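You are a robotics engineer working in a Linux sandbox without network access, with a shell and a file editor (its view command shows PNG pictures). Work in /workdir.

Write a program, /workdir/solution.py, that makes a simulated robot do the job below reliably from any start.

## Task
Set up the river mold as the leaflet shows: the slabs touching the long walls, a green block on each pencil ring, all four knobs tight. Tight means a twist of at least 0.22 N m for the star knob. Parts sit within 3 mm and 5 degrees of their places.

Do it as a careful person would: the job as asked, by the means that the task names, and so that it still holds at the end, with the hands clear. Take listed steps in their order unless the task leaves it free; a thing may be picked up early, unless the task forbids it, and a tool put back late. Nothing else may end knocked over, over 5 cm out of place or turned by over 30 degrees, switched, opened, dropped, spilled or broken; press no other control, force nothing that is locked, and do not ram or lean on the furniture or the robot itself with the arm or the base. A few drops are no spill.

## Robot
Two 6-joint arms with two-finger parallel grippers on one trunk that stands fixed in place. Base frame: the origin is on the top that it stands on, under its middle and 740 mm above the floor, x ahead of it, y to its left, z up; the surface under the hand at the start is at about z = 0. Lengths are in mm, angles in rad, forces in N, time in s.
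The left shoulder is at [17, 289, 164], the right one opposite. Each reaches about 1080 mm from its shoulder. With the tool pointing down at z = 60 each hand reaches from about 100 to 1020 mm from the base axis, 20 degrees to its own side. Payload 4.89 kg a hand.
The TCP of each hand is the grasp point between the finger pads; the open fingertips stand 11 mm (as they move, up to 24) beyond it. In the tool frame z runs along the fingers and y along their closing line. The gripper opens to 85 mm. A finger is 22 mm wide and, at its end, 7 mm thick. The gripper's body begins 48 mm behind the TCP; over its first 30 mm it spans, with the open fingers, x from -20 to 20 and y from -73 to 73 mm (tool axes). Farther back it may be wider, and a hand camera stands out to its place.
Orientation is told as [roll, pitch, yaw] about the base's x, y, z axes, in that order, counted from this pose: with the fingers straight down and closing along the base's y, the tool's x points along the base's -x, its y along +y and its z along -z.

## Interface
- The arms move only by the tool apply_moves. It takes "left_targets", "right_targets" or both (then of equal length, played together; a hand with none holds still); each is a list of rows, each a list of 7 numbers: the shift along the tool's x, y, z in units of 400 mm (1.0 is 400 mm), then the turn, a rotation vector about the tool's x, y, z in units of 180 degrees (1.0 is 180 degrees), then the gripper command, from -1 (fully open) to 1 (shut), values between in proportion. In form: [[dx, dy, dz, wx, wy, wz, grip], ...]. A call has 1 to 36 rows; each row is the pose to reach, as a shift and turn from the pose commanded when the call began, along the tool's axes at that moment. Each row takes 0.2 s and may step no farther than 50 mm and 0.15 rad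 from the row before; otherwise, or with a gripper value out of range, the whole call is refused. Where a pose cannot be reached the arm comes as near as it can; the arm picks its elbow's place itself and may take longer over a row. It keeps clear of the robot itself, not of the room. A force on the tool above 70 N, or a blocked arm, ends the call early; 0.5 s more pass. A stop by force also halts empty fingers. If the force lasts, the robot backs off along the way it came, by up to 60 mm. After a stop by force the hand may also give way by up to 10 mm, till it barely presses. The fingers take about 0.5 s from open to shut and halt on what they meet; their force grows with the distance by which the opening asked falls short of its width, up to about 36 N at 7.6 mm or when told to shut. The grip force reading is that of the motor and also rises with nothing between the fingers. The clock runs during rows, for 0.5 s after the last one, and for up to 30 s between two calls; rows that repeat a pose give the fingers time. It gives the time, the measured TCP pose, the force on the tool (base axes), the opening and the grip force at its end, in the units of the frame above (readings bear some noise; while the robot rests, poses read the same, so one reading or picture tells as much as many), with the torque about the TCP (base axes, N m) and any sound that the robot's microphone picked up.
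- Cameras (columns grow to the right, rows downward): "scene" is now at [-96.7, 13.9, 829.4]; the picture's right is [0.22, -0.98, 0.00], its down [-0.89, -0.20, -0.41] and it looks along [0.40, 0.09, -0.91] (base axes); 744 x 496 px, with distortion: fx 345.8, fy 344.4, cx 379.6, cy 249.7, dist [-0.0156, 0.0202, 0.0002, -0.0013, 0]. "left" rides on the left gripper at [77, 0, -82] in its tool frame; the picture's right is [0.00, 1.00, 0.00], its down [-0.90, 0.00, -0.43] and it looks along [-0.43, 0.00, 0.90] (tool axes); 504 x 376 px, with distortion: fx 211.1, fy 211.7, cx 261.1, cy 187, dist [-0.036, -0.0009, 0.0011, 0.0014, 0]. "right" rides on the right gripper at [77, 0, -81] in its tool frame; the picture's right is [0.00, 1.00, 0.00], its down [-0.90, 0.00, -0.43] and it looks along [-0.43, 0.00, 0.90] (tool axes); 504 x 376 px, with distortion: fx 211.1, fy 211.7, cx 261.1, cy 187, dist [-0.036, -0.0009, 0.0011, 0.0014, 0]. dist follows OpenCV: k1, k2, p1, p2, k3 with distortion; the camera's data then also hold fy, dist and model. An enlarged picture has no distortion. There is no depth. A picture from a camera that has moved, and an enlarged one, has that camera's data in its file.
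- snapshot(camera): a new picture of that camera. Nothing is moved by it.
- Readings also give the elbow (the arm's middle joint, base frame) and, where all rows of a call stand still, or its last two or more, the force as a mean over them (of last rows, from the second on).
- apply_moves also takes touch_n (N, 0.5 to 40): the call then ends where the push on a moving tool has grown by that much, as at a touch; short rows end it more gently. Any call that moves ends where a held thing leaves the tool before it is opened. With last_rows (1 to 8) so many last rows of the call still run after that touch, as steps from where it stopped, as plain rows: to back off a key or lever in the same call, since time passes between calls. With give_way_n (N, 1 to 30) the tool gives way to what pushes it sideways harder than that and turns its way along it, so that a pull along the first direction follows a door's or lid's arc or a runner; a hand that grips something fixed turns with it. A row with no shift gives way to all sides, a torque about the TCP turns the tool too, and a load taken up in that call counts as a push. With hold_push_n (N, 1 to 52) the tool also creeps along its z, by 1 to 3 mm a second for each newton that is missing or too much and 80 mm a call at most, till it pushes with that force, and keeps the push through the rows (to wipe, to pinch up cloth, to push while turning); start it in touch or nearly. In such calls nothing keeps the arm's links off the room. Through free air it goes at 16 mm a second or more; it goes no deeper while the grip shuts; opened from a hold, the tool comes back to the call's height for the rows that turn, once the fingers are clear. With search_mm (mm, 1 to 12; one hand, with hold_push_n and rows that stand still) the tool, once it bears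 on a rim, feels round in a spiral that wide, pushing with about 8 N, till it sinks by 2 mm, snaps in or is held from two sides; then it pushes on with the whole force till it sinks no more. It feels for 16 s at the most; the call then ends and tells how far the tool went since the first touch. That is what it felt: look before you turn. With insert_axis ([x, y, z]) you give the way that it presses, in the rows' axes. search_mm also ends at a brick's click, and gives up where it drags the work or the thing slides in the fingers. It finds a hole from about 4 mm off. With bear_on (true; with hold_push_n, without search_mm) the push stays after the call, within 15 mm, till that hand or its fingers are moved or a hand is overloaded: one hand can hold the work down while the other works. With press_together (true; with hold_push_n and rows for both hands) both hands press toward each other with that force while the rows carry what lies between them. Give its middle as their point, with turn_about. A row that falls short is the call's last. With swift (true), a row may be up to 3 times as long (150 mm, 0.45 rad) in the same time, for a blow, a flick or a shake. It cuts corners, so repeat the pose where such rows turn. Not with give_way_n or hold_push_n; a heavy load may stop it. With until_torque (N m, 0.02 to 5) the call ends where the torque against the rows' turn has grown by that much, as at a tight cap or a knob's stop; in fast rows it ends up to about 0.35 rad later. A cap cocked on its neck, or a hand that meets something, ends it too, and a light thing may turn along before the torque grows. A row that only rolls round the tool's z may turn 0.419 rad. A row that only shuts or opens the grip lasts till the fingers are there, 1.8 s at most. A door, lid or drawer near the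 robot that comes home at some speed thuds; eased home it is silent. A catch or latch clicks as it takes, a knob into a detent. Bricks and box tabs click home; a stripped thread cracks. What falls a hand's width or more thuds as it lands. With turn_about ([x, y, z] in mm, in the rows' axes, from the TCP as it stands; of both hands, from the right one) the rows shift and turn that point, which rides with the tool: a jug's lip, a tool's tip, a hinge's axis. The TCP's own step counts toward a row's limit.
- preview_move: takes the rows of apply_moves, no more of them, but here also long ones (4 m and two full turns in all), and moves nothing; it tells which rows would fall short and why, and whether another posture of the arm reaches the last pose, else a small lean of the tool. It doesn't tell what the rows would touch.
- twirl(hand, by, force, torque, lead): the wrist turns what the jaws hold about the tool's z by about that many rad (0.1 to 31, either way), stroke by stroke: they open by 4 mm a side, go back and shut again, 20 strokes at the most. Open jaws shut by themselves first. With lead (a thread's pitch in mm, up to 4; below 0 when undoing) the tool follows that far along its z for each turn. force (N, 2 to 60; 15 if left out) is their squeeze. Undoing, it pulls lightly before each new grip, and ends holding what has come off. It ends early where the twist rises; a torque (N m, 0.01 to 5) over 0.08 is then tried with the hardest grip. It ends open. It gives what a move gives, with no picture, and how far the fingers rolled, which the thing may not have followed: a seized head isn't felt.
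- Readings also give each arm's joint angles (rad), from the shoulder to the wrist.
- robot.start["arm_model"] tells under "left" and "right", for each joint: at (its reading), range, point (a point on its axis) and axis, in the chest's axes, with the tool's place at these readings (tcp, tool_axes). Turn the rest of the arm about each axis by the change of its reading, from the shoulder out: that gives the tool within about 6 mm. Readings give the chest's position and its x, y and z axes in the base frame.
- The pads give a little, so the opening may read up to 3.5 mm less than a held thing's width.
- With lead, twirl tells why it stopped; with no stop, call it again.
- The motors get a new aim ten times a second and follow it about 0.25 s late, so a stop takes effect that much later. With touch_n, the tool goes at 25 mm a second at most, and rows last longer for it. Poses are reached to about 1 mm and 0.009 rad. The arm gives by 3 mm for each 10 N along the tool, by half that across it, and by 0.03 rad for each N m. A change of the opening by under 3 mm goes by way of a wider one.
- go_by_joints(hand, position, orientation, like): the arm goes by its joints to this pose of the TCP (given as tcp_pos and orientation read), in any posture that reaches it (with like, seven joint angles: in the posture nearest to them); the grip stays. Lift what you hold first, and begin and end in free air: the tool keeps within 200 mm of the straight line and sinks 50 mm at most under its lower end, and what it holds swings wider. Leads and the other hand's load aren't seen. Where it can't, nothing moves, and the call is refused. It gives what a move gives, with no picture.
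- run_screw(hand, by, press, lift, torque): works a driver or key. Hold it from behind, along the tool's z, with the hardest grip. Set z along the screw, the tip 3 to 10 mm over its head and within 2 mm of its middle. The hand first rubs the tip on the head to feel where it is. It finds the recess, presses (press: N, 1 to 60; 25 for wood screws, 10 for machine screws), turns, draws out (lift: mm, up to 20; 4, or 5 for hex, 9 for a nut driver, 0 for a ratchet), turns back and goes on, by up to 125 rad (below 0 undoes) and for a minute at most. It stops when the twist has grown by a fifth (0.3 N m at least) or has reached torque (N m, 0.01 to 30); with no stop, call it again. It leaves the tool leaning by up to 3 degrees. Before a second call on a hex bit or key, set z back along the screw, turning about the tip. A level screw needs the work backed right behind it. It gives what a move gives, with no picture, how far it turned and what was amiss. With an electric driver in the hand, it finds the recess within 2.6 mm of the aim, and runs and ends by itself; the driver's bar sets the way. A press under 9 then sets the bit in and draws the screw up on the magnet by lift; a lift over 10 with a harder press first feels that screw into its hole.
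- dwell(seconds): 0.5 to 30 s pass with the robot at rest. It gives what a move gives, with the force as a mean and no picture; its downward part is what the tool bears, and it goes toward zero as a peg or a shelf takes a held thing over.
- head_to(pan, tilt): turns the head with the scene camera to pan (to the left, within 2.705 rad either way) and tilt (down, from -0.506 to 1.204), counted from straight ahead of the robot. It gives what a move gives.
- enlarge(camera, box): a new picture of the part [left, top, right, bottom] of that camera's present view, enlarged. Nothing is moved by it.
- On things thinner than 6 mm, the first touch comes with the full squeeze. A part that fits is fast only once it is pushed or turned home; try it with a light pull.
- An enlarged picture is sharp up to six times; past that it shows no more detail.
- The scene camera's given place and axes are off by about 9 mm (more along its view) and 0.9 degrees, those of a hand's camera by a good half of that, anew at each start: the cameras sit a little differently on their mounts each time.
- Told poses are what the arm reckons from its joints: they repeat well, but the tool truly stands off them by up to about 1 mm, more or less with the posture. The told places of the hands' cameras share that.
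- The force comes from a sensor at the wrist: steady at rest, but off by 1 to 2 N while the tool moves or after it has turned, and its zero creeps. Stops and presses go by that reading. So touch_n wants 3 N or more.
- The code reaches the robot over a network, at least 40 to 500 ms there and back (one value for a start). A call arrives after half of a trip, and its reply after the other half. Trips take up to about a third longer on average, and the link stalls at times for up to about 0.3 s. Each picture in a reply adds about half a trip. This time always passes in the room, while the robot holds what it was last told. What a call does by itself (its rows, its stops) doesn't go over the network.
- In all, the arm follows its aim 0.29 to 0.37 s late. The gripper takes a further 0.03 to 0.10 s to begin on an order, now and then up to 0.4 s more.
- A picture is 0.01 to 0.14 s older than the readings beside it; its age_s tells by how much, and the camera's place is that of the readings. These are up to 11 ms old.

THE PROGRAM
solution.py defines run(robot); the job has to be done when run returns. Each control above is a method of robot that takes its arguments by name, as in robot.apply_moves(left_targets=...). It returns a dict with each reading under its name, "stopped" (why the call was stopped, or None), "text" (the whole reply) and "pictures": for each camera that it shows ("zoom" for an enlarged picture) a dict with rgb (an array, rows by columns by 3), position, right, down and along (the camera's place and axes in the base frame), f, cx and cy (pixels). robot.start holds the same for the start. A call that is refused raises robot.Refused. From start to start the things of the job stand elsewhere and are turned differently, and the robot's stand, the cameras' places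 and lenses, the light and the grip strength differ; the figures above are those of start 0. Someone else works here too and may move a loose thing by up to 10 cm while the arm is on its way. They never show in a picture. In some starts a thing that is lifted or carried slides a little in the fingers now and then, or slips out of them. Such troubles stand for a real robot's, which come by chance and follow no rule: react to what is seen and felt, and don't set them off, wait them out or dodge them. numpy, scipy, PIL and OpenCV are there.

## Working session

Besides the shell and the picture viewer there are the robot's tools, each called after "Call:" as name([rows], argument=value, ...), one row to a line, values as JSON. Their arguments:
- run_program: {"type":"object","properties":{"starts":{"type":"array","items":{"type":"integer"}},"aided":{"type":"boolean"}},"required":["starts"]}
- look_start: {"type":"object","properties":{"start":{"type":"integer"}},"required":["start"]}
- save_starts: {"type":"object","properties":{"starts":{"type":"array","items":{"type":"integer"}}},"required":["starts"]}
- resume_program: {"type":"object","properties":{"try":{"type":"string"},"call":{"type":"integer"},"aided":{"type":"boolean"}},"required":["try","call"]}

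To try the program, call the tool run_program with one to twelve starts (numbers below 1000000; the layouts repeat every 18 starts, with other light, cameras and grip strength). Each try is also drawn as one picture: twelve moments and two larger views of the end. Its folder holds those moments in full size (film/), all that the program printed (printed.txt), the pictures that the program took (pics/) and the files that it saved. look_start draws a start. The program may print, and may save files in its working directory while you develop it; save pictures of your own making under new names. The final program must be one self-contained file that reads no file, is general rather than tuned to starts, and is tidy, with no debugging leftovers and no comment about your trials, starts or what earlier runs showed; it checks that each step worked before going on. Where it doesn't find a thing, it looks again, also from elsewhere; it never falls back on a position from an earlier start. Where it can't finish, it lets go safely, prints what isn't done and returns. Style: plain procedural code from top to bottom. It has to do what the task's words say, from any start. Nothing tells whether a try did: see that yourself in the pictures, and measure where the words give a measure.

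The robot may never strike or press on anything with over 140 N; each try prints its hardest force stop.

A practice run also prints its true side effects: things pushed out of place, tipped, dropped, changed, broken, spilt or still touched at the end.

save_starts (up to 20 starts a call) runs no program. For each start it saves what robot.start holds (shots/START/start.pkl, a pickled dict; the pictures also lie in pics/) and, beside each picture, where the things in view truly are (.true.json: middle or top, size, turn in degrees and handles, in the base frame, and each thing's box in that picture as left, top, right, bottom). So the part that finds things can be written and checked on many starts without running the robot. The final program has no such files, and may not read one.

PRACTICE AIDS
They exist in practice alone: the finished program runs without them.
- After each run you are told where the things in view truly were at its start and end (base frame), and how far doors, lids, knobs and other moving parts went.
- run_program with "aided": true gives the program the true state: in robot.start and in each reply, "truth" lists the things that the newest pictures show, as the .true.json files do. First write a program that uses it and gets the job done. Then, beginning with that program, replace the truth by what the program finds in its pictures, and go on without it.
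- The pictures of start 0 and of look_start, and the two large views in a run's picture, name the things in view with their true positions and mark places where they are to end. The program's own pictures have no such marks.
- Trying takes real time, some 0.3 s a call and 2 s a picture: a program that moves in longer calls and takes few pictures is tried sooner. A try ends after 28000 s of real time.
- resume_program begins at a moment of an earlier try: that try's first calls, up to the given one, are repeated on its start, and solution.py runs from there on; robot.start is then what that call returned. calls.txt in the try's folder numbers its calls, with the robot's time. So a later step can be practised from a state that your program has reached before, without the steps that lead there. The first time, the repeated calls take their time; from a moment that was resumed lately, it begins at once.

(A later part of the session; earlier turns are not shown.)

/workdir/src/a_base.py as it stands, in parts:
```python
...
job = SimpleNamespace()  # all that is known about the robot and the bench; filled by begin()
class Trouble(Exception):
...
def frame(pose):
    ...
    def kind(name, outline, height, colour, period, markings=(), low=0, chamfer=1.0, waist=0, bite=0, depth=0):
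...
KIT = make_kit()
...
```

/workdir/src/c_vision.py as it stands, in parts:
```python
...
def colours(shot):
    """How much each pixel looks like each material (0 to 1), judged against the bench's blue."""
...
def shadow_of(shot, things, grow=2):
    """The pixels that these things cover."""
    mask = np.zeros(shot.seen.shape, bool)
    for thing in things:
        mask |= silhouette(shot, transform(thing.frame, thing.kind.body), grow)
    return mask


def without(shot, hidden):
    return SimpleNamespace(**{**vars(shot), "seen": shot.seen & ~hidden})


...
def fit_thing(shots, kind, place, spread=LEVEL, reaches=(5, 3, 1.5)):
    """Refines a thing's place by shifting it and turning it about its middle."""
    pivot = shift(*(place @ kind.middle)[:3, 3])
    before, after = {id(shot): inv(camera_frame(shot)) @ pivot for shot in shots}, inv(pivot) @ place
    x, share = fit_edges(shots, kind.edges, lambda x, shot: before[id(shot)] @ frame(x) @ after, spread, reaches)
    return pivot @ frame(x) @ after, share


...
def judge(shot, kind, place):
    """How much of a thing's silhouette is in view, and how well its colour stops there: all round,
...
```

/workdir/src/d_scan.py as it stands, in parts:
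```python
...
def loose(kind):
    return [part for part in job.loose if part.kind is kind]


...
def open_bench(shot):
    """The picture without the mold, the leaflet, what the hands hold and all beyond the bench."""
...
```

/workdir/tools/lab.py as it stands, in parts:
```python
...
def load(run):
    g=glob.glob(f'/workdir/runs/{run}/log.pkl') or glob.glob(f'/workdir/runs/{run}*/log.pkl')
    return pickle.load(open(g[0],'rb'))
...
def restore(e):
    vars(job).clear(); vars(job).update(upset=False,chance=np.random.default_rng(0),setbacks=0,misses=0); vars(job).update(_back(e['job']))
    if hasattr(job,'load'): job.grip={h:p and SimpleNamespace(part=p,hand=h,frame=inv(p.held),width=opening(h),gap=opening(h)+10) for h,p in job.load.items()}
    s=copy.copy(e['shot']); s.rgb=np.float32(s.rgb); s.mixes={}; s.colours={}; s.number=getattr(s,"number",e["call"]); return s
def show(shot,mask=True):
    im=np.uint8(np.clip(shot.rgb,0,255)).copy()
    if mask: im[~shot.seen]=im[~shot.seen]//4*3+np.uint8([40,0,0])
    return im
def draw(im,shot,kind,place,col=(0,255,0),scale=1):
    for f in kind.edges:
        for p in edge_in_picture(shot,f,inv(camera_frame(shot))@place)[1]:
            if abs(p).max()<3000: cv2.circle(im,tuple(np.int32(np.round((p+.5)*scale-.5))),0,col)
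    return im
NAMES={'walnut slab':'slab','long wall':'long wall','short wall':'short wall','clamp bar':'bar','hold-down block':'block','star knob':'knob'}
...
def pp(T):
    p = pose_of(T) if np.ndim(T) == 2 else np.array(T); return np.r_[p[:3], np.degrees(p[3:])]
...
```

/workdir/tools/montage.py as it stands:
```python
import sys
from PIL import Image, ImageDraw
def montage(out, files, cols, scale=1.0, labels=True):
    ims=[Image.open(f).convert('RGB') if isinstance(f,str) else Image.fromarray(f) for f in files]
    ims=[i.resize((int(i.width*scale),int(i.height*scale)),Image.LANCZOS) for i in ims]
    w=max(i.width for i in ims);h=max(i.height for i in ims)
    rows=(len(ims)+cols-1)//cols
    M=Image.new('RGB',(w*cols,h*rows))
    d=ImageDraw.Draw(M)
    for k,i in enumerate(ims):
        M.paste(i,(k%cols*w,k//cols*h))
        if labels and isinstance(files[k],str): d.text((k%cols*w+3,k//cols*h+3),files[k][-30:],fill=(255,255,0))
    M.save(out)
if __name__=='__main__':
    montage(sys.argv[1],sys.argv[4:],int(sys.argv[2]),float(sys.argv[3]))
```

Call:
run_program(starts=[38,5,6,10,11,13,27,30], aided=true)

```text
start 38: the program ran to its end; ended at 1505 s after 427 calls; force stops 0; side effects: none; picture: runs/016_start38/film.png
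truly, at the start (base frame, mm): walnut slab middle [159.0, 273.0, 10.0], turned 17.0 degrees; long wall middle [425.0, 615.0, 22.0], turned 172.0 degrees; short wall middle [386.0, -98.0, 22.0], turned 79.0 degrees; clamp bar middle [552.0, -253.0, 7.0], turned -76.0 degrees; walnut slab middle [362.0, 393.0, 10.0], turned -1.0 degrees; long wall middle [514.0, 469.0, 22.0], turned 4.0 degrees; short wall middle [345.0, -186.0, 22.0], turned -103.0 degrees; clamp bar middle [348.0, -332.0, 7.0], turned -87.0 degrees; hold-down block middle [195.0, -25.0, 12.0], turned 63.0 degrees; hold-down block middle [231.0, 32.0, 12.0], turned 47.0 degrees; hold-down block middle [226.0, 93.0, 12.0], turned -164.0 degrees; hold-down block middle [492.0, -377.0, 12.0], turned -171.0 degrees; star knob middle [181.0, -94.0, 10.0], turned -148.0 degrees; star knob middle [398.0, -437.0, 10.0], turned 106.0 degrees; star knob middle [305.0, -262.0, 10.0], turned -56.0 degrees; star knob middle [151.0, -224.0, 10.0], turned -119.0 degrees
truly, at the end (base frame, mm): walnut slab middle [324.0, 89.0, 28.0], turned 90.0 degrees; long wall middle [282.0, 90.0, 40.0], turned 90.0 degrees; short wall middle [368.0, -46.0, 40.0], turned 90.0 degrees; clamp bar middle [368.0, 20.0, 69.0], turned -90.0 degrees; walnut slab middle [412.0, 91.0, 28.0], turned -90.0 degrees; long wall middle [454.0, 90.0, 40.0], turned -90.0 degrees; short wall middle [368.0, 226.0, 40.0], turned -90.0 degrees; clamp bar middle [368.0, 161.0, 69.0], turned -90.0 degrees; hold-down block middle [420.0, 162.0, 50.0], turned 52.0 degrees; hold-down block middle [420.0, 22.0, 50.0], turned 44.0 degrees; hold-down block middle [313.0, 159.0, 50.0], turned -151.0 degrees; hold-down block middle [314.0, 19.0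, 50.0], turned -157.0 degrees; star knob middle [453.0, 160.0, 85.0], turned -136.0 degrees; star knob middle [453.0, 20.0, 85.0], turned 34.0 degrees; star knob middle [283.0, 160.0, 85.0], turned -103.0 degrees; star knob middle [283.0, 20.0, 85.0], turned 137.0 degrees
real 2395 cpu 55 pictures 148
The mold is set up.
Setback: the slab isn't where it was

start 5: the program ran to its end; ended at 589 s after 297 calls; force stops 0; side effects: pressed on door spring gear with the arm or base; picture: runs/016_start5/film.png
truly, at the start (base frame, mm): walnut slab middle [283.0, 315.0, 10.0], turned 0.0 degrees; long wall middle [526.0, 485.0, 22.0], turned 4.0 degrees; short wall middle [402.0, -111.0, 22.0], turned -82.0 degrees; clamp bar middle [574.0, -256.0, 7.0], turned -86.0 degrees; walnut slab middle [354.0, 409.0, 10.0], turned 1.0 degrees; short wall middle [410.0, -161.0, 22.0], turned -85.0 degrees; clamp bar middle [453.0, -327.0, 7.0], turned -90.0 degrees; hold-down block middle [498.0, 81.0, 12.0], turned -128.0 degrees; hold-down block middle [356.0, -209.0, 12.0], turned 170.0 degrees; hold-down block middle [415.0, -247.0, 12.0], turned 84.0 degrees; hold-down block middle [198.0, 104.0, 12.0], turned -125.0 degrees; star knob middle [231.0, -246.0, 10.0], turned 133.0 degrees; star knob middle [334.0, -438.0, 10.0], turned -64.0 degrees; star knob middle [420.0, -417.0, 10.0], turned -131.0 degrees; star knob middle [221.0, -314.0, 10.0], turned -134.0 degrees; leaflet middle [639.0, 127.0, 133.0], turned -90.0 degrees
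truly, at the end (base frame, mm): walnut slab middle [324.0, 89.0, 28.0], turned 90.0 degrees; long wall middle [454.0, 90.0, 40.0], turned -90.0 degrees; short wall middle [368.0, -46.0, 40.0], turned -90.0 degrees; clamp bar middle [368.0, 21.0, 69.0], turned -90.0 degrees; walnut slab middle [412.0, 92.0, 28.0], turned -90.0 degrees; long wall middle [282.0, 90.0, 40.0], turned 90.0 degrees; short wall middle [369.0, 227.0, 40.0], turned -90.0 degrees; clamp bar middle [368.0, 161.0, 69.0], turned -90.0 degrees; hold-down block middle [422.0, 162.0, 50.0], turned -123.0 degrees; hold-down block middle [421.0, 22.0, 50.0], turned 170.0 degrees; hold-down block middle [315.0, 19.0, 50.0], turned 81.0 degrees; hold-down block middle [315.0, 159.0, 50.0], turned -115.0 degrees; star knob middle [231.0, -246.0, 10.0], turned 133.0 degrees; star knob middle [334.0, -438.0, 10.0], turned -64.0 degrees; star knob middle [420.0, -417.0, 10.0], turned -131.0 degrees; star knob middle [221.0, -314.0, 10.0], turned -134.0 degrees
real 928 cpu 53 pictures 102
Not in place: knob, knob, knob, knob
Setback: the right hand stopped on its way: stopped in row 3 (right hand): the arm was blocked (forearm on something outside); the commanded pose is now the mea
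Setback: the right hand stopped on its way: stopped in row 3 (right hand): the arm was blocked (forearm on something outside); the commanded pose is now the mea
Setback: the right hand stopped on its way: stopped in row 3 (right hand): the arm was blocked (forearm on something outside); the commanded pose is now the mea
Setback: the right hand stopped on its way: stopped in row 3 (right hand): the arm was blocked (forearm on something outside); the commanded pose is now the mea
Setback: the right hand stopped on its way: stopped in row 3 (right hand): the arm was blocked (forearm on something outside); the commanded pose is now the mea
Setback: the right hand stopp

start 6: the program ran to its end; ended at 1381 s after 417 calls; force stops 0; side effects: none; picture: runs/016_start6/film.png
truly, at the start (base frame, mm): walnut slab middle [373.0, 310.0, 10.0], turned 0.0 degrees; long wall middle [455.0, 471.0, 22.0], turned 5.0 degrees; short wall middle [473.0, -97.0, 22.0], turned -85.0 degrees; clamp bar middle [462.0, -269.0, 7.0], turned -90.0 degrees; walnut slab middle [373.0, 400.0, 10.0], turned 0.0 degrees; long wall middle [357.0, 590.0, 22.0], turned -172.0 degrees; short wall middle [534.0, -193.0, 22.0], turned 117.0 degrees; clamp bar middle [584.0, -380.0, 7.0], turned 80.0 degrees; hold-down block middle [314.0, -155.0, 12.0], turned 92.0 degrees; hold-down block middle [111.0, 11.0, 12.0], turned -81.0 degrees; hold-down block middle [286.0, -259.0, 12.0], turned 4.0 degrees; hold-down block middle [184.0, 137.0, 12.0], turned -163.0 degrees; star knob middle [227.0, -156.0, 10.0], turned -150.0 degrees; star knob middle [268.0, -391.0, 10.0], turned 127.0 degrees; star knob middle [382.0, -199.0, 10.0], turned -15.0 degrees; leaflet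 middle [647.0, 149.0, 133.0], turned -90.0 degrees
truly, at the end (base frame, mm): walnut slab middle [324.0, 89.0, 28.0], turned 90.0 degrees; long wall middle [454.0, 90.0, 40.0], turned -90.0 degrees; short wall middle [368.0, -46.0, 40.0], turned -90.0 degrees; clamp bar middle [369.0, 160.0, 69.0], turned -90.0 degrees; walnut slab middle [412.0, 91.0, 28.0], turned -90.0 degrees; long wall middle [282.0, 90.0, 40.0], turned 90.0 degrees; short wall middle [369.0, 227.0, 40.0], turned 90.0 degrees; clamp bar middle [368.0, 20.0, 69.0], turned 90.0 degrees; hold-down block middle [315.0, 18.0, 50.0], turned 95.0 degrees; hold-down block middle [422.0, 21.0, 50.0], turned 32.0 degrees; hold-down block middle [315.0, 157.0, 50.0], turned -151.0 degrees; star knob middle [453.0, 160.0, 85.0], turned -179.0 degrees; star knob middle [283.0, 20.0, 85.0], turned 64.0 degrees; star knob middle [453.0, 20.0, 85.0], turned 7.0 degrees; star knob middle [283.0, 160.0, 85.0], turned -41.0 degrees; address label middle [306.0, 832.0, 75.0], turned -90.0 degrees
real 2278 cpu 46 pictures 137
The mold is set up.
Setback: the block has slid in the fingers
Setback: the short wall has slid in the fingers

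start 10: the program ran to its end; ended at 438 s after 228 calls; force stops 0; side effects: none; picture: runs/016_start10/film.png
truly, at the start (base frame, mm): walnut slab middle [358.0, 307.0, 10.0], turned 0.0 degrees; long wall middle [483.0, 477.0, 22.0], turned 2.0 degrees; short wall middle [161.0, 77.0, 22.0], turned 13.0 degrees; clamp bar middle [454.0, -275.0, 7.0], turned 91.0 degrees; walnut slab middle [350.0, 396.0, 10.0], turned -5.0 degrees; short wall middle [520.0, -172.0, 22.0], turned -113.0 degrees; clamp bar middle [538.0, -386.0, 7.0], turned -125.0 degrees; hold-down block middle [536.0, -91.0, 12.0], turned 109.0 degrees; hold-down block middle [143.0, -292.0, 12.0], turned -86.0 degrees; hold-down block middle [310.0, -381.0, 12.0], turned 94.0 degrees; hold-down block middle [244.0, -319.0, 12.0], turned -85.0 degrees; star knob middle [47.0, -220.0, 10.0], turned 41.0 degrees; star knob middle [185.0, -87.0, 10.0], turned -74.0 degrees; star knob middle [390.0, -140.0, 10.0], turned -178.0 degrees; star knob middle [266.0, -202.0, 10.0], turned -152.0 degrees; leaflet middle [633.0, 165.0, 133.0], turned -95.0 degrees
truly, at the end (base frame, mm): walnut slab middle [358.0, 307.0, 10.0], turned 0.0 degrees; long wall middle [453.0, 90.0, 40.0], turned -90.0 degrees; short wall middle [161.0, 77.0, 22.0], turned 13.0 degrees; clamp bar middle [454.0, -275.0, 7.0], turned 91.0 degrees; walnut slab middle [350.0, 396.0, 10.0], turned -5.0 degrees; long wall middle [329.0, 604.0, 22.0], turned -151.0 degrees; short wall middle [520.0, -172.0, 22.0], turned -113.0 degrees; clamp bar middle [538.0, -386.0, 7.0], turned -125.0 degrees; hold-down block middle [536.0, -91.0, 12.0], turned 109.0 degrees; hold-down block middle [310.0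, -381.0, 12.0], turned 94.0 degrees; hold-down block middle [244.0, -319.0, 12.0], turned -85.0 degrees; star knob middle [47.0, -220.0, 10.0], turned 41.0 degrees; star knob middle [185.0, -87.0, 10.0], turned -74.0 degrees; star knob middle [390.0, -140.0, 10.0], turned -178.0 degrees; star knob middle [266.0, -202.0, 10.0], turned -152.0 degrees; address label middle [306.0, 832.0, 75.0], turned -90.0 degrees
real 713 cpu 79 pictures 133
Not in place: long wall, short wall, short wall, slab, slab, block, block, block, block, bar, bar, knob, knob, knob, knob
Setback: the long wall isn't where it was
Setback: the long wall isn't where it was
Setback: the long wall isn't where it was
Setback: the long wall isn't where it was
Setback: the long wall isn't where it was
Setback: the long wall isn't where it was
Setback: the long wall isn't where it was
Setback: the long wall isn't where it was
Setback: the long wall isn't where it was
Setback: the long wall isn't where it was
Setback: the long wall isn't where it was
Setback: the long wall isn't where it was

start 11: the program ran to its end; ended at 1562 s after 638 calls; force stops 0; side effects: none; picture: runs/016_start11/film.png
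truly, at the start (base frame, mm): walnut slab middle [353.0, 314.0, 10.0], turned 3.0 degrees; long wall middle [375.0, 474.0, 22.0], turned 0.0 degrees; short wall middle [430.0, -110.0, 22.0], turned -93.0 degrees; clamp bar middle [385.0, -256.0, 7.0], turned -86.0 degrees; walnut slab middle [395.0, 410.0, 10.0], turned 0.0 degrees; long wall middle [419.0, 565.0, 22.0], turned 15.0 degrees; short wall middle [400.0, -196.0, 22.0], turned -90.0 degrees; clamp bar middle [450.0, -395.0, 7.0], turned 132.0 degrees; hold-down block middle [239.0, -287.0, 12.0], turned 34.0 degrees; hold-down block middle [151.0, 1.0, 12.0], turned 6.0 degrees; hold-down block middle [103.0, -219.0, 12.0], turned 37.0 degrees; hold-down block middle [420.0, -154.0, 12.0], turned 171.0 degrees; star knob middle [276.0, -131.0, 10.0], turned -77.0 degrees; star knob middle [89.0, -32.0, 10.0], turned 38.0 degrees; star knob middle [309.0, -347.0, 10.0], turned 103.0 degrees; leaflet middle [632.0, 113.0, 133.0], turned -92.0 degrees
truly, at the end (base frame, mm): walnut slab middle [324.0, 89.0, 28.0], turned 90.0 degrees; long wall middle [454.0, 90.0, 40.0], turned -90.0 degrees; short wall middle [368.0, 226.0, 40.0], turned -90.0 degrees; clamp bar middle [369.0, 160.0, 69.0], turned -90.0 degrees; walnut slab middle [412.0, 91.0, 28.0], turned -90.0 degrees; long wall middle [282.0, 90.0, 40.0], turned 90.0 degrees; short wall middle [369.0, -46.0, 40.0], turned -90.0 degrees; clamp bar middle [368.0, 20.0, 69.0], turned 90.0 degrees; hold-down block middle [421.0, 21.0, 50.0], turned -11.0 degrees; hold-down block middle [314.0, 19.0, 50.0], turned 46.0 degrees; hold-down block middle [422.0, 161.0, 50.0], turned -9.0 degrees; hold-down block middle [314.0, 159.0, 50.0], turned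 -177.0 degrees; star knob middle [453.0, 160.0, 85.0], turned -117.0 degrees; star knob middle [89.0, -32.0, 10.0], turned 38.0 degrees; star knob middle [283.0, 160.0, 85.0], turned 84.0 degrees; address label middle [306.0, 832.0, 75.0], turned -90.0 degrees
truly, parts that move: brown mailer right inner wall turns from 90 (shut) to 0 (open) degrees: 0 at the start, 0 to 0 on the way, 0 at the end
real 2385 cpu 108 pictures 269
Not in place: knob, knob
Setback: the knob isn't where it was
Setback: the knob isn't where it was
Setback: the knob isn't where it was
Setback: the knob isn't where it was
Setback: the knob isn't where it was
Setback: the knob isn't where it was
Setback: the knob isn't where it was
Setback: the knob isn't where it was
Setback: the knob isn't where it was
Setback: the knob isn't where it was
Setback: the knob isn't where it was
Setback: the knob isn't where it was
Setback: the block isn't where it was

start 13: the program ran to its end; ended at 1334 s after 401 calls; force stops 0; side effects: none; picture: runs/016_start13/film.png
truly, at the start (base frame, mm): walnut slab middle [345.0, 314.0, 10.0], turned 4.0 degrees; long wall middle [342.0, 480.0, 22.0], turned 2.0 degrees; short wall middle [473.0, -424.0, 22.0], turned -103.0 degrees; clamp bar middle [384.0, -273.0, 7.0], turned 76.0 degrees; walnut slab middle [422.0, 411.0, 10.0], turned 2.0 degrees; long wall middle [323.0, 601.0, 22.0], turned -6.0 degrees; short wall middle [427.0, -114.0, 22.0], turned 114.0 degrees; clamp bar middle [367.0, -355.0, 7.0], turned 94.0 degrees; hold-down block middle [142.0, -66.0, 12.0], turned -42.0 degrees; hold-down block middle [145.0, 2.0, 12.0], turned 51.0 degrees; hold-down block middle [474.0, -192.0, 12.0], turned 144.0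 degrees; hold-down block middle [273.0, -183.0, 12.0], turned -77.0 degrees; star knob middle [96.0, -264.0, 10.0], turned -29.0 degrees; star knob middle [238.0, -111.0, 10.0], turned -66.0 degrees; star knob middle [176.0, -176.0, 10.0], turned 42.0 degrees; star knob middle [320.0, -430.0, 10.0], turned 7.0 degrees
truly, at the end (base frame, mm): walnut slab middle [324.0, 89.0, 28.0], turned 90.0 degrees; long wall middle [454.0, 90.0, 40.0], turned -90.0 degrees; short wall middle [369.0, -46.0, 40.0], turned -90.0 degrees; clamp bar middle [368.0, 21.0, 69.0], turned 90.0 degrees; walnut slab middle [412.0, 92.0, 28.0], turned -90.0 degrees; long wall middle [282.0, 90.0, 40.0], turned 90.0 degrees; short wall middle [369.0, 227.0, 40.0], turned 90.0 degrees; clamp bar middle [368.0, 161.0, 69.0], turned 90.0 degrees; hold-down block middle [421.0, 22.0, 50.0], turned 95.0 degrees; hold-down block middle [315.0, 19.0, 50.0], turned 143.0 degrees; hold-down block middle [315.0, 159.0, 50.0], turned -66.0 degrees; star knob middle [453.0, 20.0, 85.0], turned 68.0 degrees; star knob middle [453.0, 160.0, 85.0], turned -108.0 degrees; star knob middle [283.0, 160.0, 85.0], turned 15.0 degrees; star knob middle [283.0, 20.0, 85.0], turned -108.0 degrees; address label middle [306.0, 832.0, 75.0], turned -90.0 degrees
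real 2152 cpu 49 pictures 136
The mold is set up.
Setback: the slab isn't where it was

start 27: the program ran to its end; ended at 1442 s after 403 calls; force stops 0; side effects: none; picture: runs/016_start27/film.png
truly, at the start (base frame, mm): walnut slab middle [366.0, 307.0, 10.0], turned 1.0 degrees; long wall middle [374.0, 502.0, 22.0], turned -8.0 degrees; short wall middle [411.0, -149.0, 22.0], turned 86.0 degrees; clamp bar middle [498.0, -269.0, 7.0], turned -87.0 degrees; walnut slab middle [340.0, 419.0, 10.0], turned 2.0 degrees; long wall middle [267.0, 620.0, 22.0], turned -8.0 degrees; short wall middle [368.0, -430.0, 22.0], turned 162.0 degrees; clamp bar middle [453.0, -327.0, 7.0], turned -90.0 degrees; hold-down block middle [197.0, 13.0, 12.0], turned -36.0 degrees; hold-down block middle [309.0, -312.0, 12.0], turned -4.0 degrees; hold-down block middle [240.0, -206.0, 12.0], turned -26.0 degrees; hold-down block middle [53.0, -278.0, 12.0], turned -58.0 degrees; star knob middle [369.0, -208.0, 10.0], turned 151.0 degrees; star knob middle [479.0, -458.0, 10.0], turned -164.0 degrees; star knob middle [304.0, -210.0, 10.0], turned 162.0 degrees; star knob middle [533.0, -145.0, 10.0], turned 56.0 degrees
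truly, at the end (base frame, mm): walnut slab middle [412.0, 92.0, 28.0], turned -90.0 degrees; long wall middle [454.0, 90.0, 40.0], turned -90.0 degrees; short wall middle [369.0, 227.0, 40.0], turned 90.0 degrees; clamp bar middle [368.0, 21.0, 69.0], turned -90.0 degrees; walnut slab middle [324.0, 89.0, 28.0], turned 90.0 degrees; long wall middle [282.0, 90.0, 40.0], turned 90.0 degrees; short wall middle [369.0, -46.0, 40.0], turned 90.0 degrees; clamp bar middle [368.0, 160.0, 69.0], turned -90.0 degrees; hold-down block middle [422.0, 22.0, 50.0], turned -9.0 degrees; hold-down block middle [314.0, 158.0, 50.0], turned -4.0 degrees; hold-down block middle [315.0, 19.0, 50.0], turned -29.0 degrees; star knob middle [283.0, 20.0, 85.0], turned 105.0 degrees; star knob middle [453.0, 20.0, 85.0], turned 110.0 degrees; star knob middle [283.0, 160.0, 85.0], turned 139.0 degrees; star knob middle [453.0, 160.0, 85.0], turned 38.0 degrees; address label middle [306.0, 832.0, 75.0], turned -90.0 degrees
real 2278 cpu 41 pictures 136
The mold is set up.

start 30: the program ran to its end; ended at 1520 s after 476 calls; force stops 0; side effects: none; picture: runs/016_start30/film.png
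truly, at the start (base frame, mm): walnut slab middle [237.0, 313.0, 10.0], turned 177.0 degrees; long wall middle [429.0, 497.0, 22.0], turned 0.0 degrees; short wall middle [430.0, -142.0, 22.0], turned -69.0 degrees; clamp bar middle [417.0, -275.0, 7.0], turned -97.0 degrees; walnut slab middle [347.0, 410.0, 10.0], turned 4.0 degrees; long wall middle [358.0, 573.0, 22.0], turned 173.0 degrees; short wall middle [525.0, -216.0, 22.0], turned -83.0 degrees; clamp bar middle [485.0, -405.0, 7.0], turned 108.0 degrees; hold-down block middle [160.0, 48.0, 12.0], turned -47.0 degrees; hold-down block middle [171.0, -253.0, 12.0], turned 135.0 degrees; hold-down block middle [314.0, -142.0, 12.0], turned -69.0 degrees; hold-down block middle [261.0, -308.0, 12.0], turned -175.0 degrees; star knob middle [250.0, -431.0, 10.0], turned 53.0 degrees; star knob middle [45.0, -133.0, 10.0], turned -174.0 degrees; star knob middle [152.0, -160.0, 10.0], turned -143.0 degrees; star knob middle [21.0, -224.0, 10.0], turned -37.0 degrees
truly, at the end (base frame, mm): walnut slab middle [324.0, 89.0, 28.0], turned 90.0 degrees; long wall middle [454.0, 90.0, 40.0], turned -90.0 degrees; short wall middle [369.0, 227.0, 40.0], turned -90.0 degrees; clamp bar middle [369.0, 160.0, 69.0], turned -90.0 degrees; walnut slab middle [412.0, 92.0, 28.0], turned -90.0 degrees; long wall middle [282.0, 90.0, 40.0], turned 90.0 degrees; short wall middle [369.0, -46.0, 40.0], turned -90.0 degrees; clamp bar middle [368.0, 20.0, 69.0], turned 90.0 degrees; hold-down block middle [313.0, 18.0, 50.0], turned -35.0 degrees; hold-down block middle [314.0, 158.0, 50.0], turned -66.0 degrees; hold-down block middle [420.0, 21.0, 50.0], turned -171.0 degrees; star knob middle [453.0, 160.0,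 85.0], turned -13.0 degrees; star knob middle [283.0, 20.0, 85.0], turned 110.0 degrees; star knob middle [283.0, 160.0, 85.0], turned -164.0 degrees; star knob middle [453.0, 20.0, 85.0], turned -113.0 degrees; leaflet middle [647.0, 208.0, 133.0], turned -91.0 degrees
real 2488 cpu 54 pictures 160
The mold is set up.
Setback: the bar has slid in the fingers
Setback: the bar has slid in the fingers
Setback: the bar has slid in the fingers
Setback: the short wall has slid in the fingers
```

```bash
cd /workdir; ./pr 016_start5 . 260 | grep -n -m1 -B8 -A14 blocked; ./py - <<'E'
from lab import *
for r in ['016_start5','016_start6','016_start10','016_start11','016_start13','016_start27','016_start30','016_start38']:
    L=load(r); restore(L[12]); print(r,job.bench.ravel(), job.base['right'])
print([ (t['name'],t['centre'],t.get('size')) for t in L[0]['truth'] if t['name'] not in NAMES])
E
```

```text
344- .280 t=529.5 r insert>line_up [368.9 21.1 135. 0. 0.3 -0.2] F [0.3, 0.4, 0.0] T [-0.05, 0.05, 0.01] w 26.0 
345- .281 look#101 right insert>line_up [-0.29 0.21 -0.04 -0.01 0.3 -0.05]
346-CHECK_HOLD bar [ 0.43 0.04 -0.17 0.43 0.93]
347- [282 t=533.2 r insert>lower [369.4 20.9 89.2 0. -0.2 -0.1] F [-0.1, 0.5, 0.8] T [-0.08, 0.03, 0.01] w 26.0 r11 TOUCH
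348-INSERT bar -0.0
349- .283 t=534.9 r let_go>set_gap [369.4 20.9 89.2 -0.1 -0.2 -0.1] F [0.6, 0.2, -0.1] T [-0.03, 0.1, 0.0] w 32.0 
350- .284 t=537.2 r set_up>install [369.6 20.5 159.1 -0.1 -0.2 -0.1] F [0.3, 0.4, -1.7] T [-0.06, 0.04, 0.0] w 32.0 
351-INSTALL bar [0. 0.] 
352: [285 t=543.3 r view>travel [ 344.2 -378. 127.8 0.4 0.1 0.9] F [0.7, 0.8, -1.1] T [-0.1, 0.11, 0.01] w 85.3 the right forearm leant on something, up to 168 N | hardest press of base, trunk or arm so far: 160 N | stops so far: 1 | r12 the arm was blocked (forea
353-Setback: the right hand stopped on its way: r12 the arm was blocked (forearm on something outside)
354- [286 t=547.1 r view>travel [ 345.1 -378.5 126.7 0.3 0.2 1. ] F [0.6, 0.3, -0.7] T [-0.03, 0.07, 0.01] w 85.3 the right forearm leant on something, up to 93 N | hardest press of base, trunk or arm so far: 160 N | stops so far: 2 | r3 the arm was blocked (forea
355-Setback: the right hand stopped on its way: r3 the arm was blocked (forearm on something outside)
356- [287 t=551.2 r view>travel [ 344.6 -377.3 125.7 0.5 0.5 1.6] F [0.5, -0.6, -1.0] T [0.1, 0.07, 0.0] w 85.3 the right forearm leant on something, up to 125 N | hardest press of base, trunk or arm so far: 160 N | stops so far: 3 | r3 the arm was blocked (forear
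357-Setback: the right hand stopped on its way: r3 the arm was blocked (forearm on something outside)
358- [288 t=554.9 r view>travel [ 345. -378.3 125. 0.5 0.5 1.7] F [0.3, 0.2, -1.0] T [-0.01, 0.04, 0.0] w 85.3 the right forearm leant on something, up to 79 N | hardest press of base, trunk or arm so far: 160 N | stops so far: 4 | r3 the arm was blocked (forearm 
359-Setback: the right hand stopped on its way: r3 the arm was blocked (forearm on something outside)
360- [289 t=558.7 r view>travel [ 345.7 -378. 124.4 0.5 0.6 1.6] F [0.2, -0.3, -0.4] T [0.05, 0.02, 0.0] w 85.3 the right forearm leant on something, up to 100 N | hardest press of base, trunk or arm so far: 160 N | stops so far: 5 | r3 the arm was blocked (forear
361-Setback: the right hand stopped on its way: r3 the arm was blocked (forearm on something outside)
362- [290 t=562.5 r view>travel [ 346.2 -377.8 124. 0.4 0.7 1.7] F [0.9, 0.4, -0.4] T [-0.04, 0.12, 0.02] w 85.3 the right forearm leant on something, up to 83 N | hardest press of base, trunk or arm so far: 160 N | stops so far: 6 | r3 the arm was blocked (forear
363-Setback: the right hand stopped on its way: r3 the arm was blocked (forearm on something outside)
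364- [291 t=566.3 r view>travel [ 345.9 -378.4 123.5 0.4 0.7 1.6] F [1.1, -0.2, -0.2] T [0.04, 0.14, 0.0] w 85.3 the right forearm leant on something, up to 93 N | hardest press of base, trunk or arm so far: 160 N | stops so far: 7 | r3 the arm was blocked (forear
365-Setback: the right hand stopped on its way: r3 the arm was blocked (forearm on something outside)
366- [292 t=570.1 r view>travel [ 345.8 -378.3 123.4 0.4 0.8 1.4] F [0.7, -0.2, -0.4] T [0.02, 0.1, 0.01] w 85.3 the right forearm leant on something, up to 83 N | hardest press of base, trunk or arm so far: 160 N | stops so far: 8 | r3 the arm was blocked (forear
016_start5 [ -46. -682.  742.  682.] [  60.1 -419.9  164.1]
016_start6 [ -48. -506.  740.  688.] [  59.8 -420.2  164. ]
016_start10 [ -46. -508.  740.  686.] [  60.1 -419.9  164.1]
016_start11 [ -50. -510.  742.  686.] [  59.9 -420.1  164. ]
016_start13 [ -50. -510.  736.  684.] [  60.2 -419.9  164.1]
016_start27 [ -48. -506.  742.  688.] [  60.2 -420.1  163.9]
016_start30 [ -48. -510.  740.  684.] [  60.  -419.8  163.8]
016_start38 [ -48. -510.  744.  682.] [  60.  -419.9  163.9]
[]
```

View /workdir/runs/016_start5/film.png

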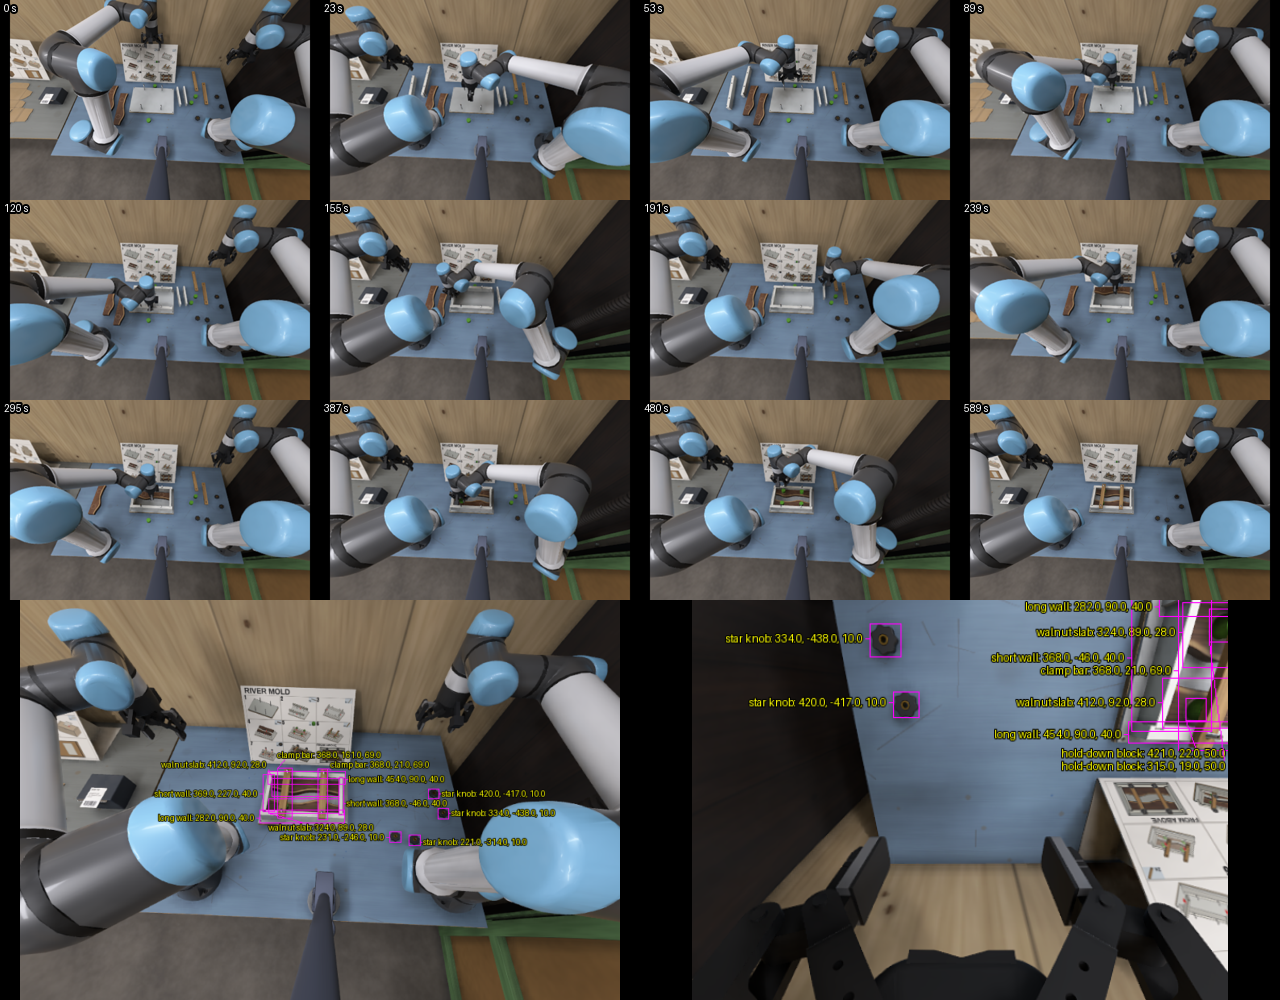

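```bash
cd /workdir; ./py - <<'E'
from lab import *
ims=[]
for r in ['016_start5','016_start6']:
    L=load(r); restore(L[12]); fix=job.fix; s=restore(L[0]); job.fix=fix
    job.blue={}
    c=colours(s)['bench']*s.seen
    ims+= [show(s), np.uint8(np.dstack([c*255]*3))]
montage('tmp/m1.png',ims,2,.8)
E
```

```text
(no output)
```

View /workdir/tmp/m1.png

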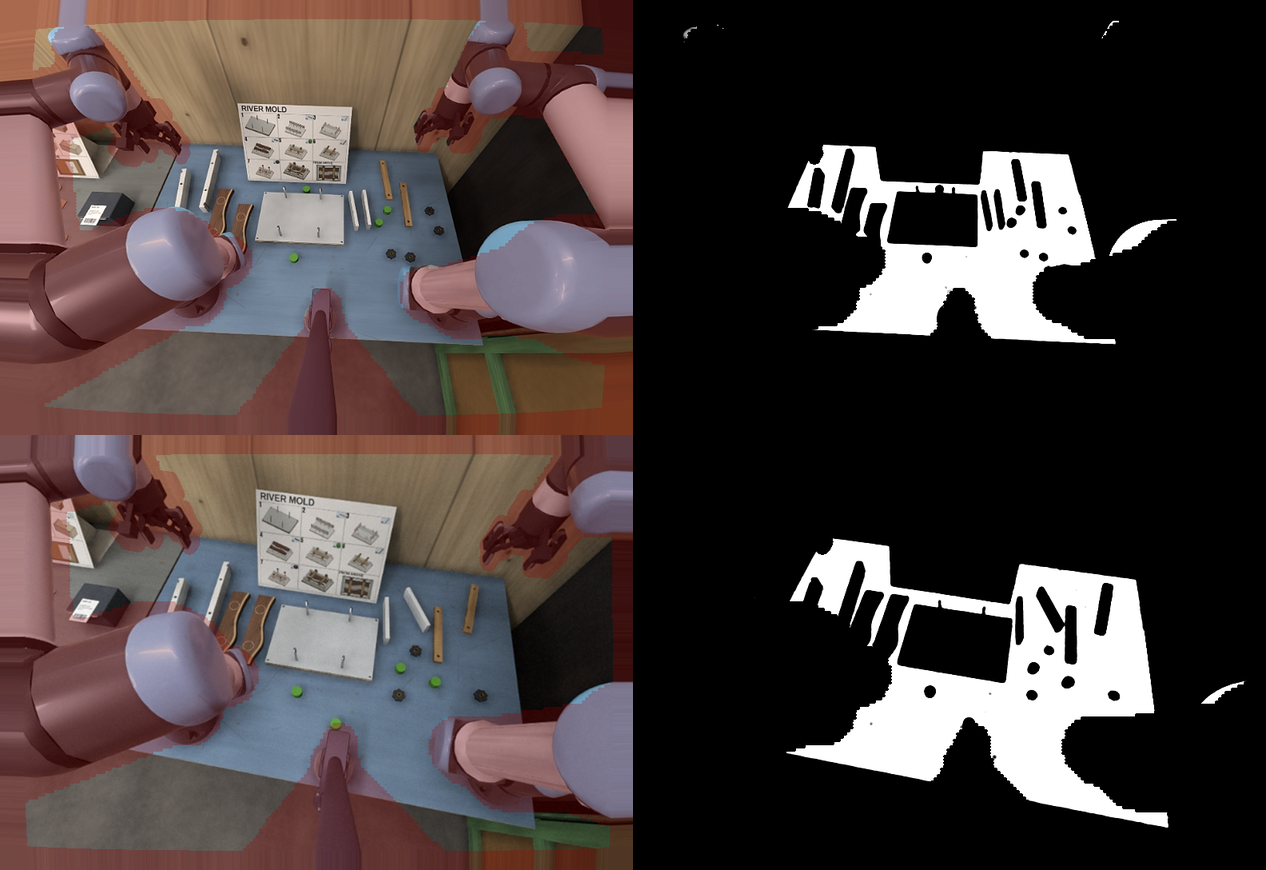

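```bash
cd /workdir && ./pr 016_start10 'look#|PICK|Setback|EXAM' 150 | sed -n 10,48p;  ./pr 016_start11 'look#|PICK|Setback|EXAM' 150 | grep -m2 -B8 -A3 "knob isn"
```

```text
 .23 look#8 left get_bearings>calibrate [-0.66 0.35 -0.81 -0.32 -0.07 0.12]
 .24 look#9 left search [-0. 0. 0. -0. -0. -0.]
 .25 look#10 right search [-0.69 -0.12 -1.6 0.07 -0.15 0.14]
 .26 look#11 scene search 
 .28 look#12 left search>view [ 1.2 0.15 0.3 -0.09 -0.07 -0.02]
 .29 look#13 scene search 
 .31 look#14 left search>view [ 0.69 -0.17 -0.01 -0.1 -0.06 -0.03]
 .32 look#15 scene search 
 .35 look#16 right search>view [-0.43 0.77 1.29 0.11 -0.11 -0.21]
 .36 look#17 scene search 
 .39 look#18 left fetch>view [-0.86 -0.2 -1.74 0.15 0.17 0.15]
PICK long wall left [483.78 477.04 0.05 0. -0. 2.16] grip [ 0. 0. 47.77 0. 0. 0. ] gap 30.0 final True grooves 0.52 loose 16 t 76.1
 .41 look#19 left pick_up>pick_up [-0.6 -0.03 0.32 0.17 0.12 -0.1 ]
 .44 look#20 left pick_up>pick_up [ 0.35 0.22 0.1 -0.29 0.02 -0.08]
 .47 look#21 left install>insert [-0.02 -0.63 -1.15 -0.01 -0.04 -0.04]
 .49 look#22 left insert>line_up [-0.27 0.38 -0.15 -0.02 -0.03 -0.07]
 .54 look#23 left fetch>view [-2.76 -0.88 0.76 -0.2 -0.32 0.23]
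Setback: the long wall isn't where it was
 .55 look#24 left fetch>search [ 0.01 -0.01 0. -0. -0. -0.01]
 .56 look#25 right fetch>search [ 0.73 0.73 -1.94 -0.1 0.25 0.13]
 .57 look#26 scene fetch>search 
 .59 look#27 left examine>view [-0.38 -0.01 0.19 -0.01 0.2 0.29]
 .61 look#28 left examine>view [ 0.44 -0.29 0.1 0.1 -0.1 -0.37]
 .63 look#29 left examine>view [-0.2 -0.16 -0.1 -0.12 -0.03 0.18]
EXAMINE long wall 1.47 [329.48 603.24 22.19 0. -0. 29.4 ] [np.float64(1.35), np.float64(1.35), np.float64(1.35), np.float64(1.47), np.float64(1.47), n
 .65 look#30 left fetch>view [ 0.07 0.28 0.26 -0.37 0.04 -0. ]
Setback: the long wall isn't where it was
 .66 look#31 left fetch>search [ 0. 0. 0. -0.01 -0. 0.01]
 .67 look#32 right fetch>search [-0.1 -0.2 0. 0. 0. 0. ]
 .68 look#33 scene fetch>search 
 .70 look#34 left search>view [-0.48 0.28 1.64 -0.06 0.35 0.09]
 .71 look#35 scene fetch>search 
 .73 look#36 left search>view [ 0.12 -0.81 0.13 0.3 0.06 0.12]
 .74 look#37 scene fetch>search 
 .76 look#38 left search>view [ 0.07 0.05 -0.04 -0.21 -0.12 -0.4 ]
 .77 look#39 scene fetch>search 
 .80 look#40 right search>view [-0.27 0.06 0.52 0.13 -0.01 0.15]
 .81 look#41 scene fetch>search 
 .83 look#42 right search>view [ 0.63 0.47 -0.16 -0.24 -0.05 -0.31]
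 .305 look#108 right install>insert [ 1.03 -0.67 1.08 -0.06 -0.38 -0.04]
 .307 look#109 right insert>line_up [-0.4 0.1 -0.11 -0.14 0.13 -0.04]
 .313 look#110 right tighten>line_up [-0.15 -1.69 0.53 -0.22 0.1 0.05]
 .315 look#111 right tighten>line_up [ 0.65 0.39 -0.98 -0.23 0.1 0.04]
 .317 look#112 right tighten>line_up [-0.55 0.13 0.25 0.27 0.16 0.06]
 .327 look#113 right fetch>view [-1.89 1.63 -0.43 -0.03 -0.09 -0.27]
PICK knob right [ 88.58 -32.28 0.01 0. 0. -0.94] grip [ 4.15 -2.95 28.08 0. 25.78 -25.71] gap 46.2 final True grooves 0.0 loose 2 t 894.0
 .329 look#114 right pick_up>pick_up [ 0.68 -0.82 1.02 -0.02 0.17 0.15]
Setback: the knob isn't where it was
 .331 look#115 left fetch>search [ 1.11 -0.32 1.21 -0.07 -0.01 0.06]
 .332 look#116 right fetch>search [-0.79 0.5 -0.78 -0.01 -0.01 0.01]
 .333 look#117 scene fetch>search 
--
 .344 look#123 scene fetch>search 
 .347 look#124 right examine>view [ 0.36 -0.24 0.34 0.03 -0.18 0.09]
 .350 look#125 right examine>view [-0.51 0.14 -0.24 -0.12 0.01 -0.26]
 .353 look#126 right examine>view [ 0.13 0.33 -0.16 -0.11 -0.24 0.2 ]
EXAMINE knob 1.71 [ 88. -32.58 9.51 -0. 0. 0.11] [np.float64(1.62), np.float64(1.64), np.float64(1.64), np.float64(1.7), np.float64(1.71), np.float64(
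 .356 look#127 right fetch>view [-0.18 -0.52 -0.13 -0.23 -0.15 -0.32]
PICK knob right [ 88.72 -32.21 0.02 -0. 0. -1.32] grip [ 4.15 -2.95 28.08 0. 25.78 -25.71] gap 46.2 final True grooves 0.0 loose 2 t 963.2
 .358 look#128 right pick_up>pick_up [ 0.2 -0.11 0.72 0.07 0.17 -0.05]
Setback: the knob isn't where it was
 .360 look#129 left fetch>search [ 0.46 -0.74 -0.43 0.04 0.1 -0.15]
 .361 look#130 right fetch>search [-0.17 0.26 -0.3 -0.03 0.02 0.02]
 .362 look#131 scene fetch>search 
```

```bash
cd /workdir && cat > tmp/f1.py <<'E'
from lab import *
def fol(r,k,name,near):
    L=load(r); s=restore(L[k]); s=open_bench(s)
    p=min(loose(KIT[name]),key=lambda p:norm(p.frame[:2,3]-near))
    s=without(s, shadow_of(s, [o for o in job.loose if o is not p and not o.doubted]))
    place,share=fit_thing([s],p.kind,p.frame)
    print(r,k,pp(p.frame),vars(judge(s,p.kind,p.frame)),pp(place),round(share,2),vars(judge(s,p.kind,place)))
    return [draw(show(s),s,p.kind,p.frame), np.uint8(np.dstack([colours(s)[p.kind.colour]*255]*3))]
if __name__=='__main__':
    ims=fol('016_start10',23,'long wall',(329,603))+fol('016_start11',114,'knob',(88,-32))
    montage('tmp/m1.png',ims,2,1)
E
./py tmp/f1.py
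```

```text
016_start10 23 [ 329.66  603.27    0.07    0.      0.01 -150.42] {'in_view': 1.0, 'score': 0.16666666666666666, 'ends': 2} [ 329.78  603.27    0.1    -0.      0.01 -150.59] 0.95 {'in_view': 1.0, 'score': 0.16666666666666666, 'ends': 2}
016_start11 114 [ 88.58 -32.28   0.01   0.     0.    -0.94] {'in_view': 0.23170731707317074, 'score': 0.10526315789473684, 'ends': 2} [ 89.45 -32.89   0.01   0.     0.    -2.89] 0.68 {'in_view': 0.24390243902439024, 'score': 0.3, 'ends': 2}
```

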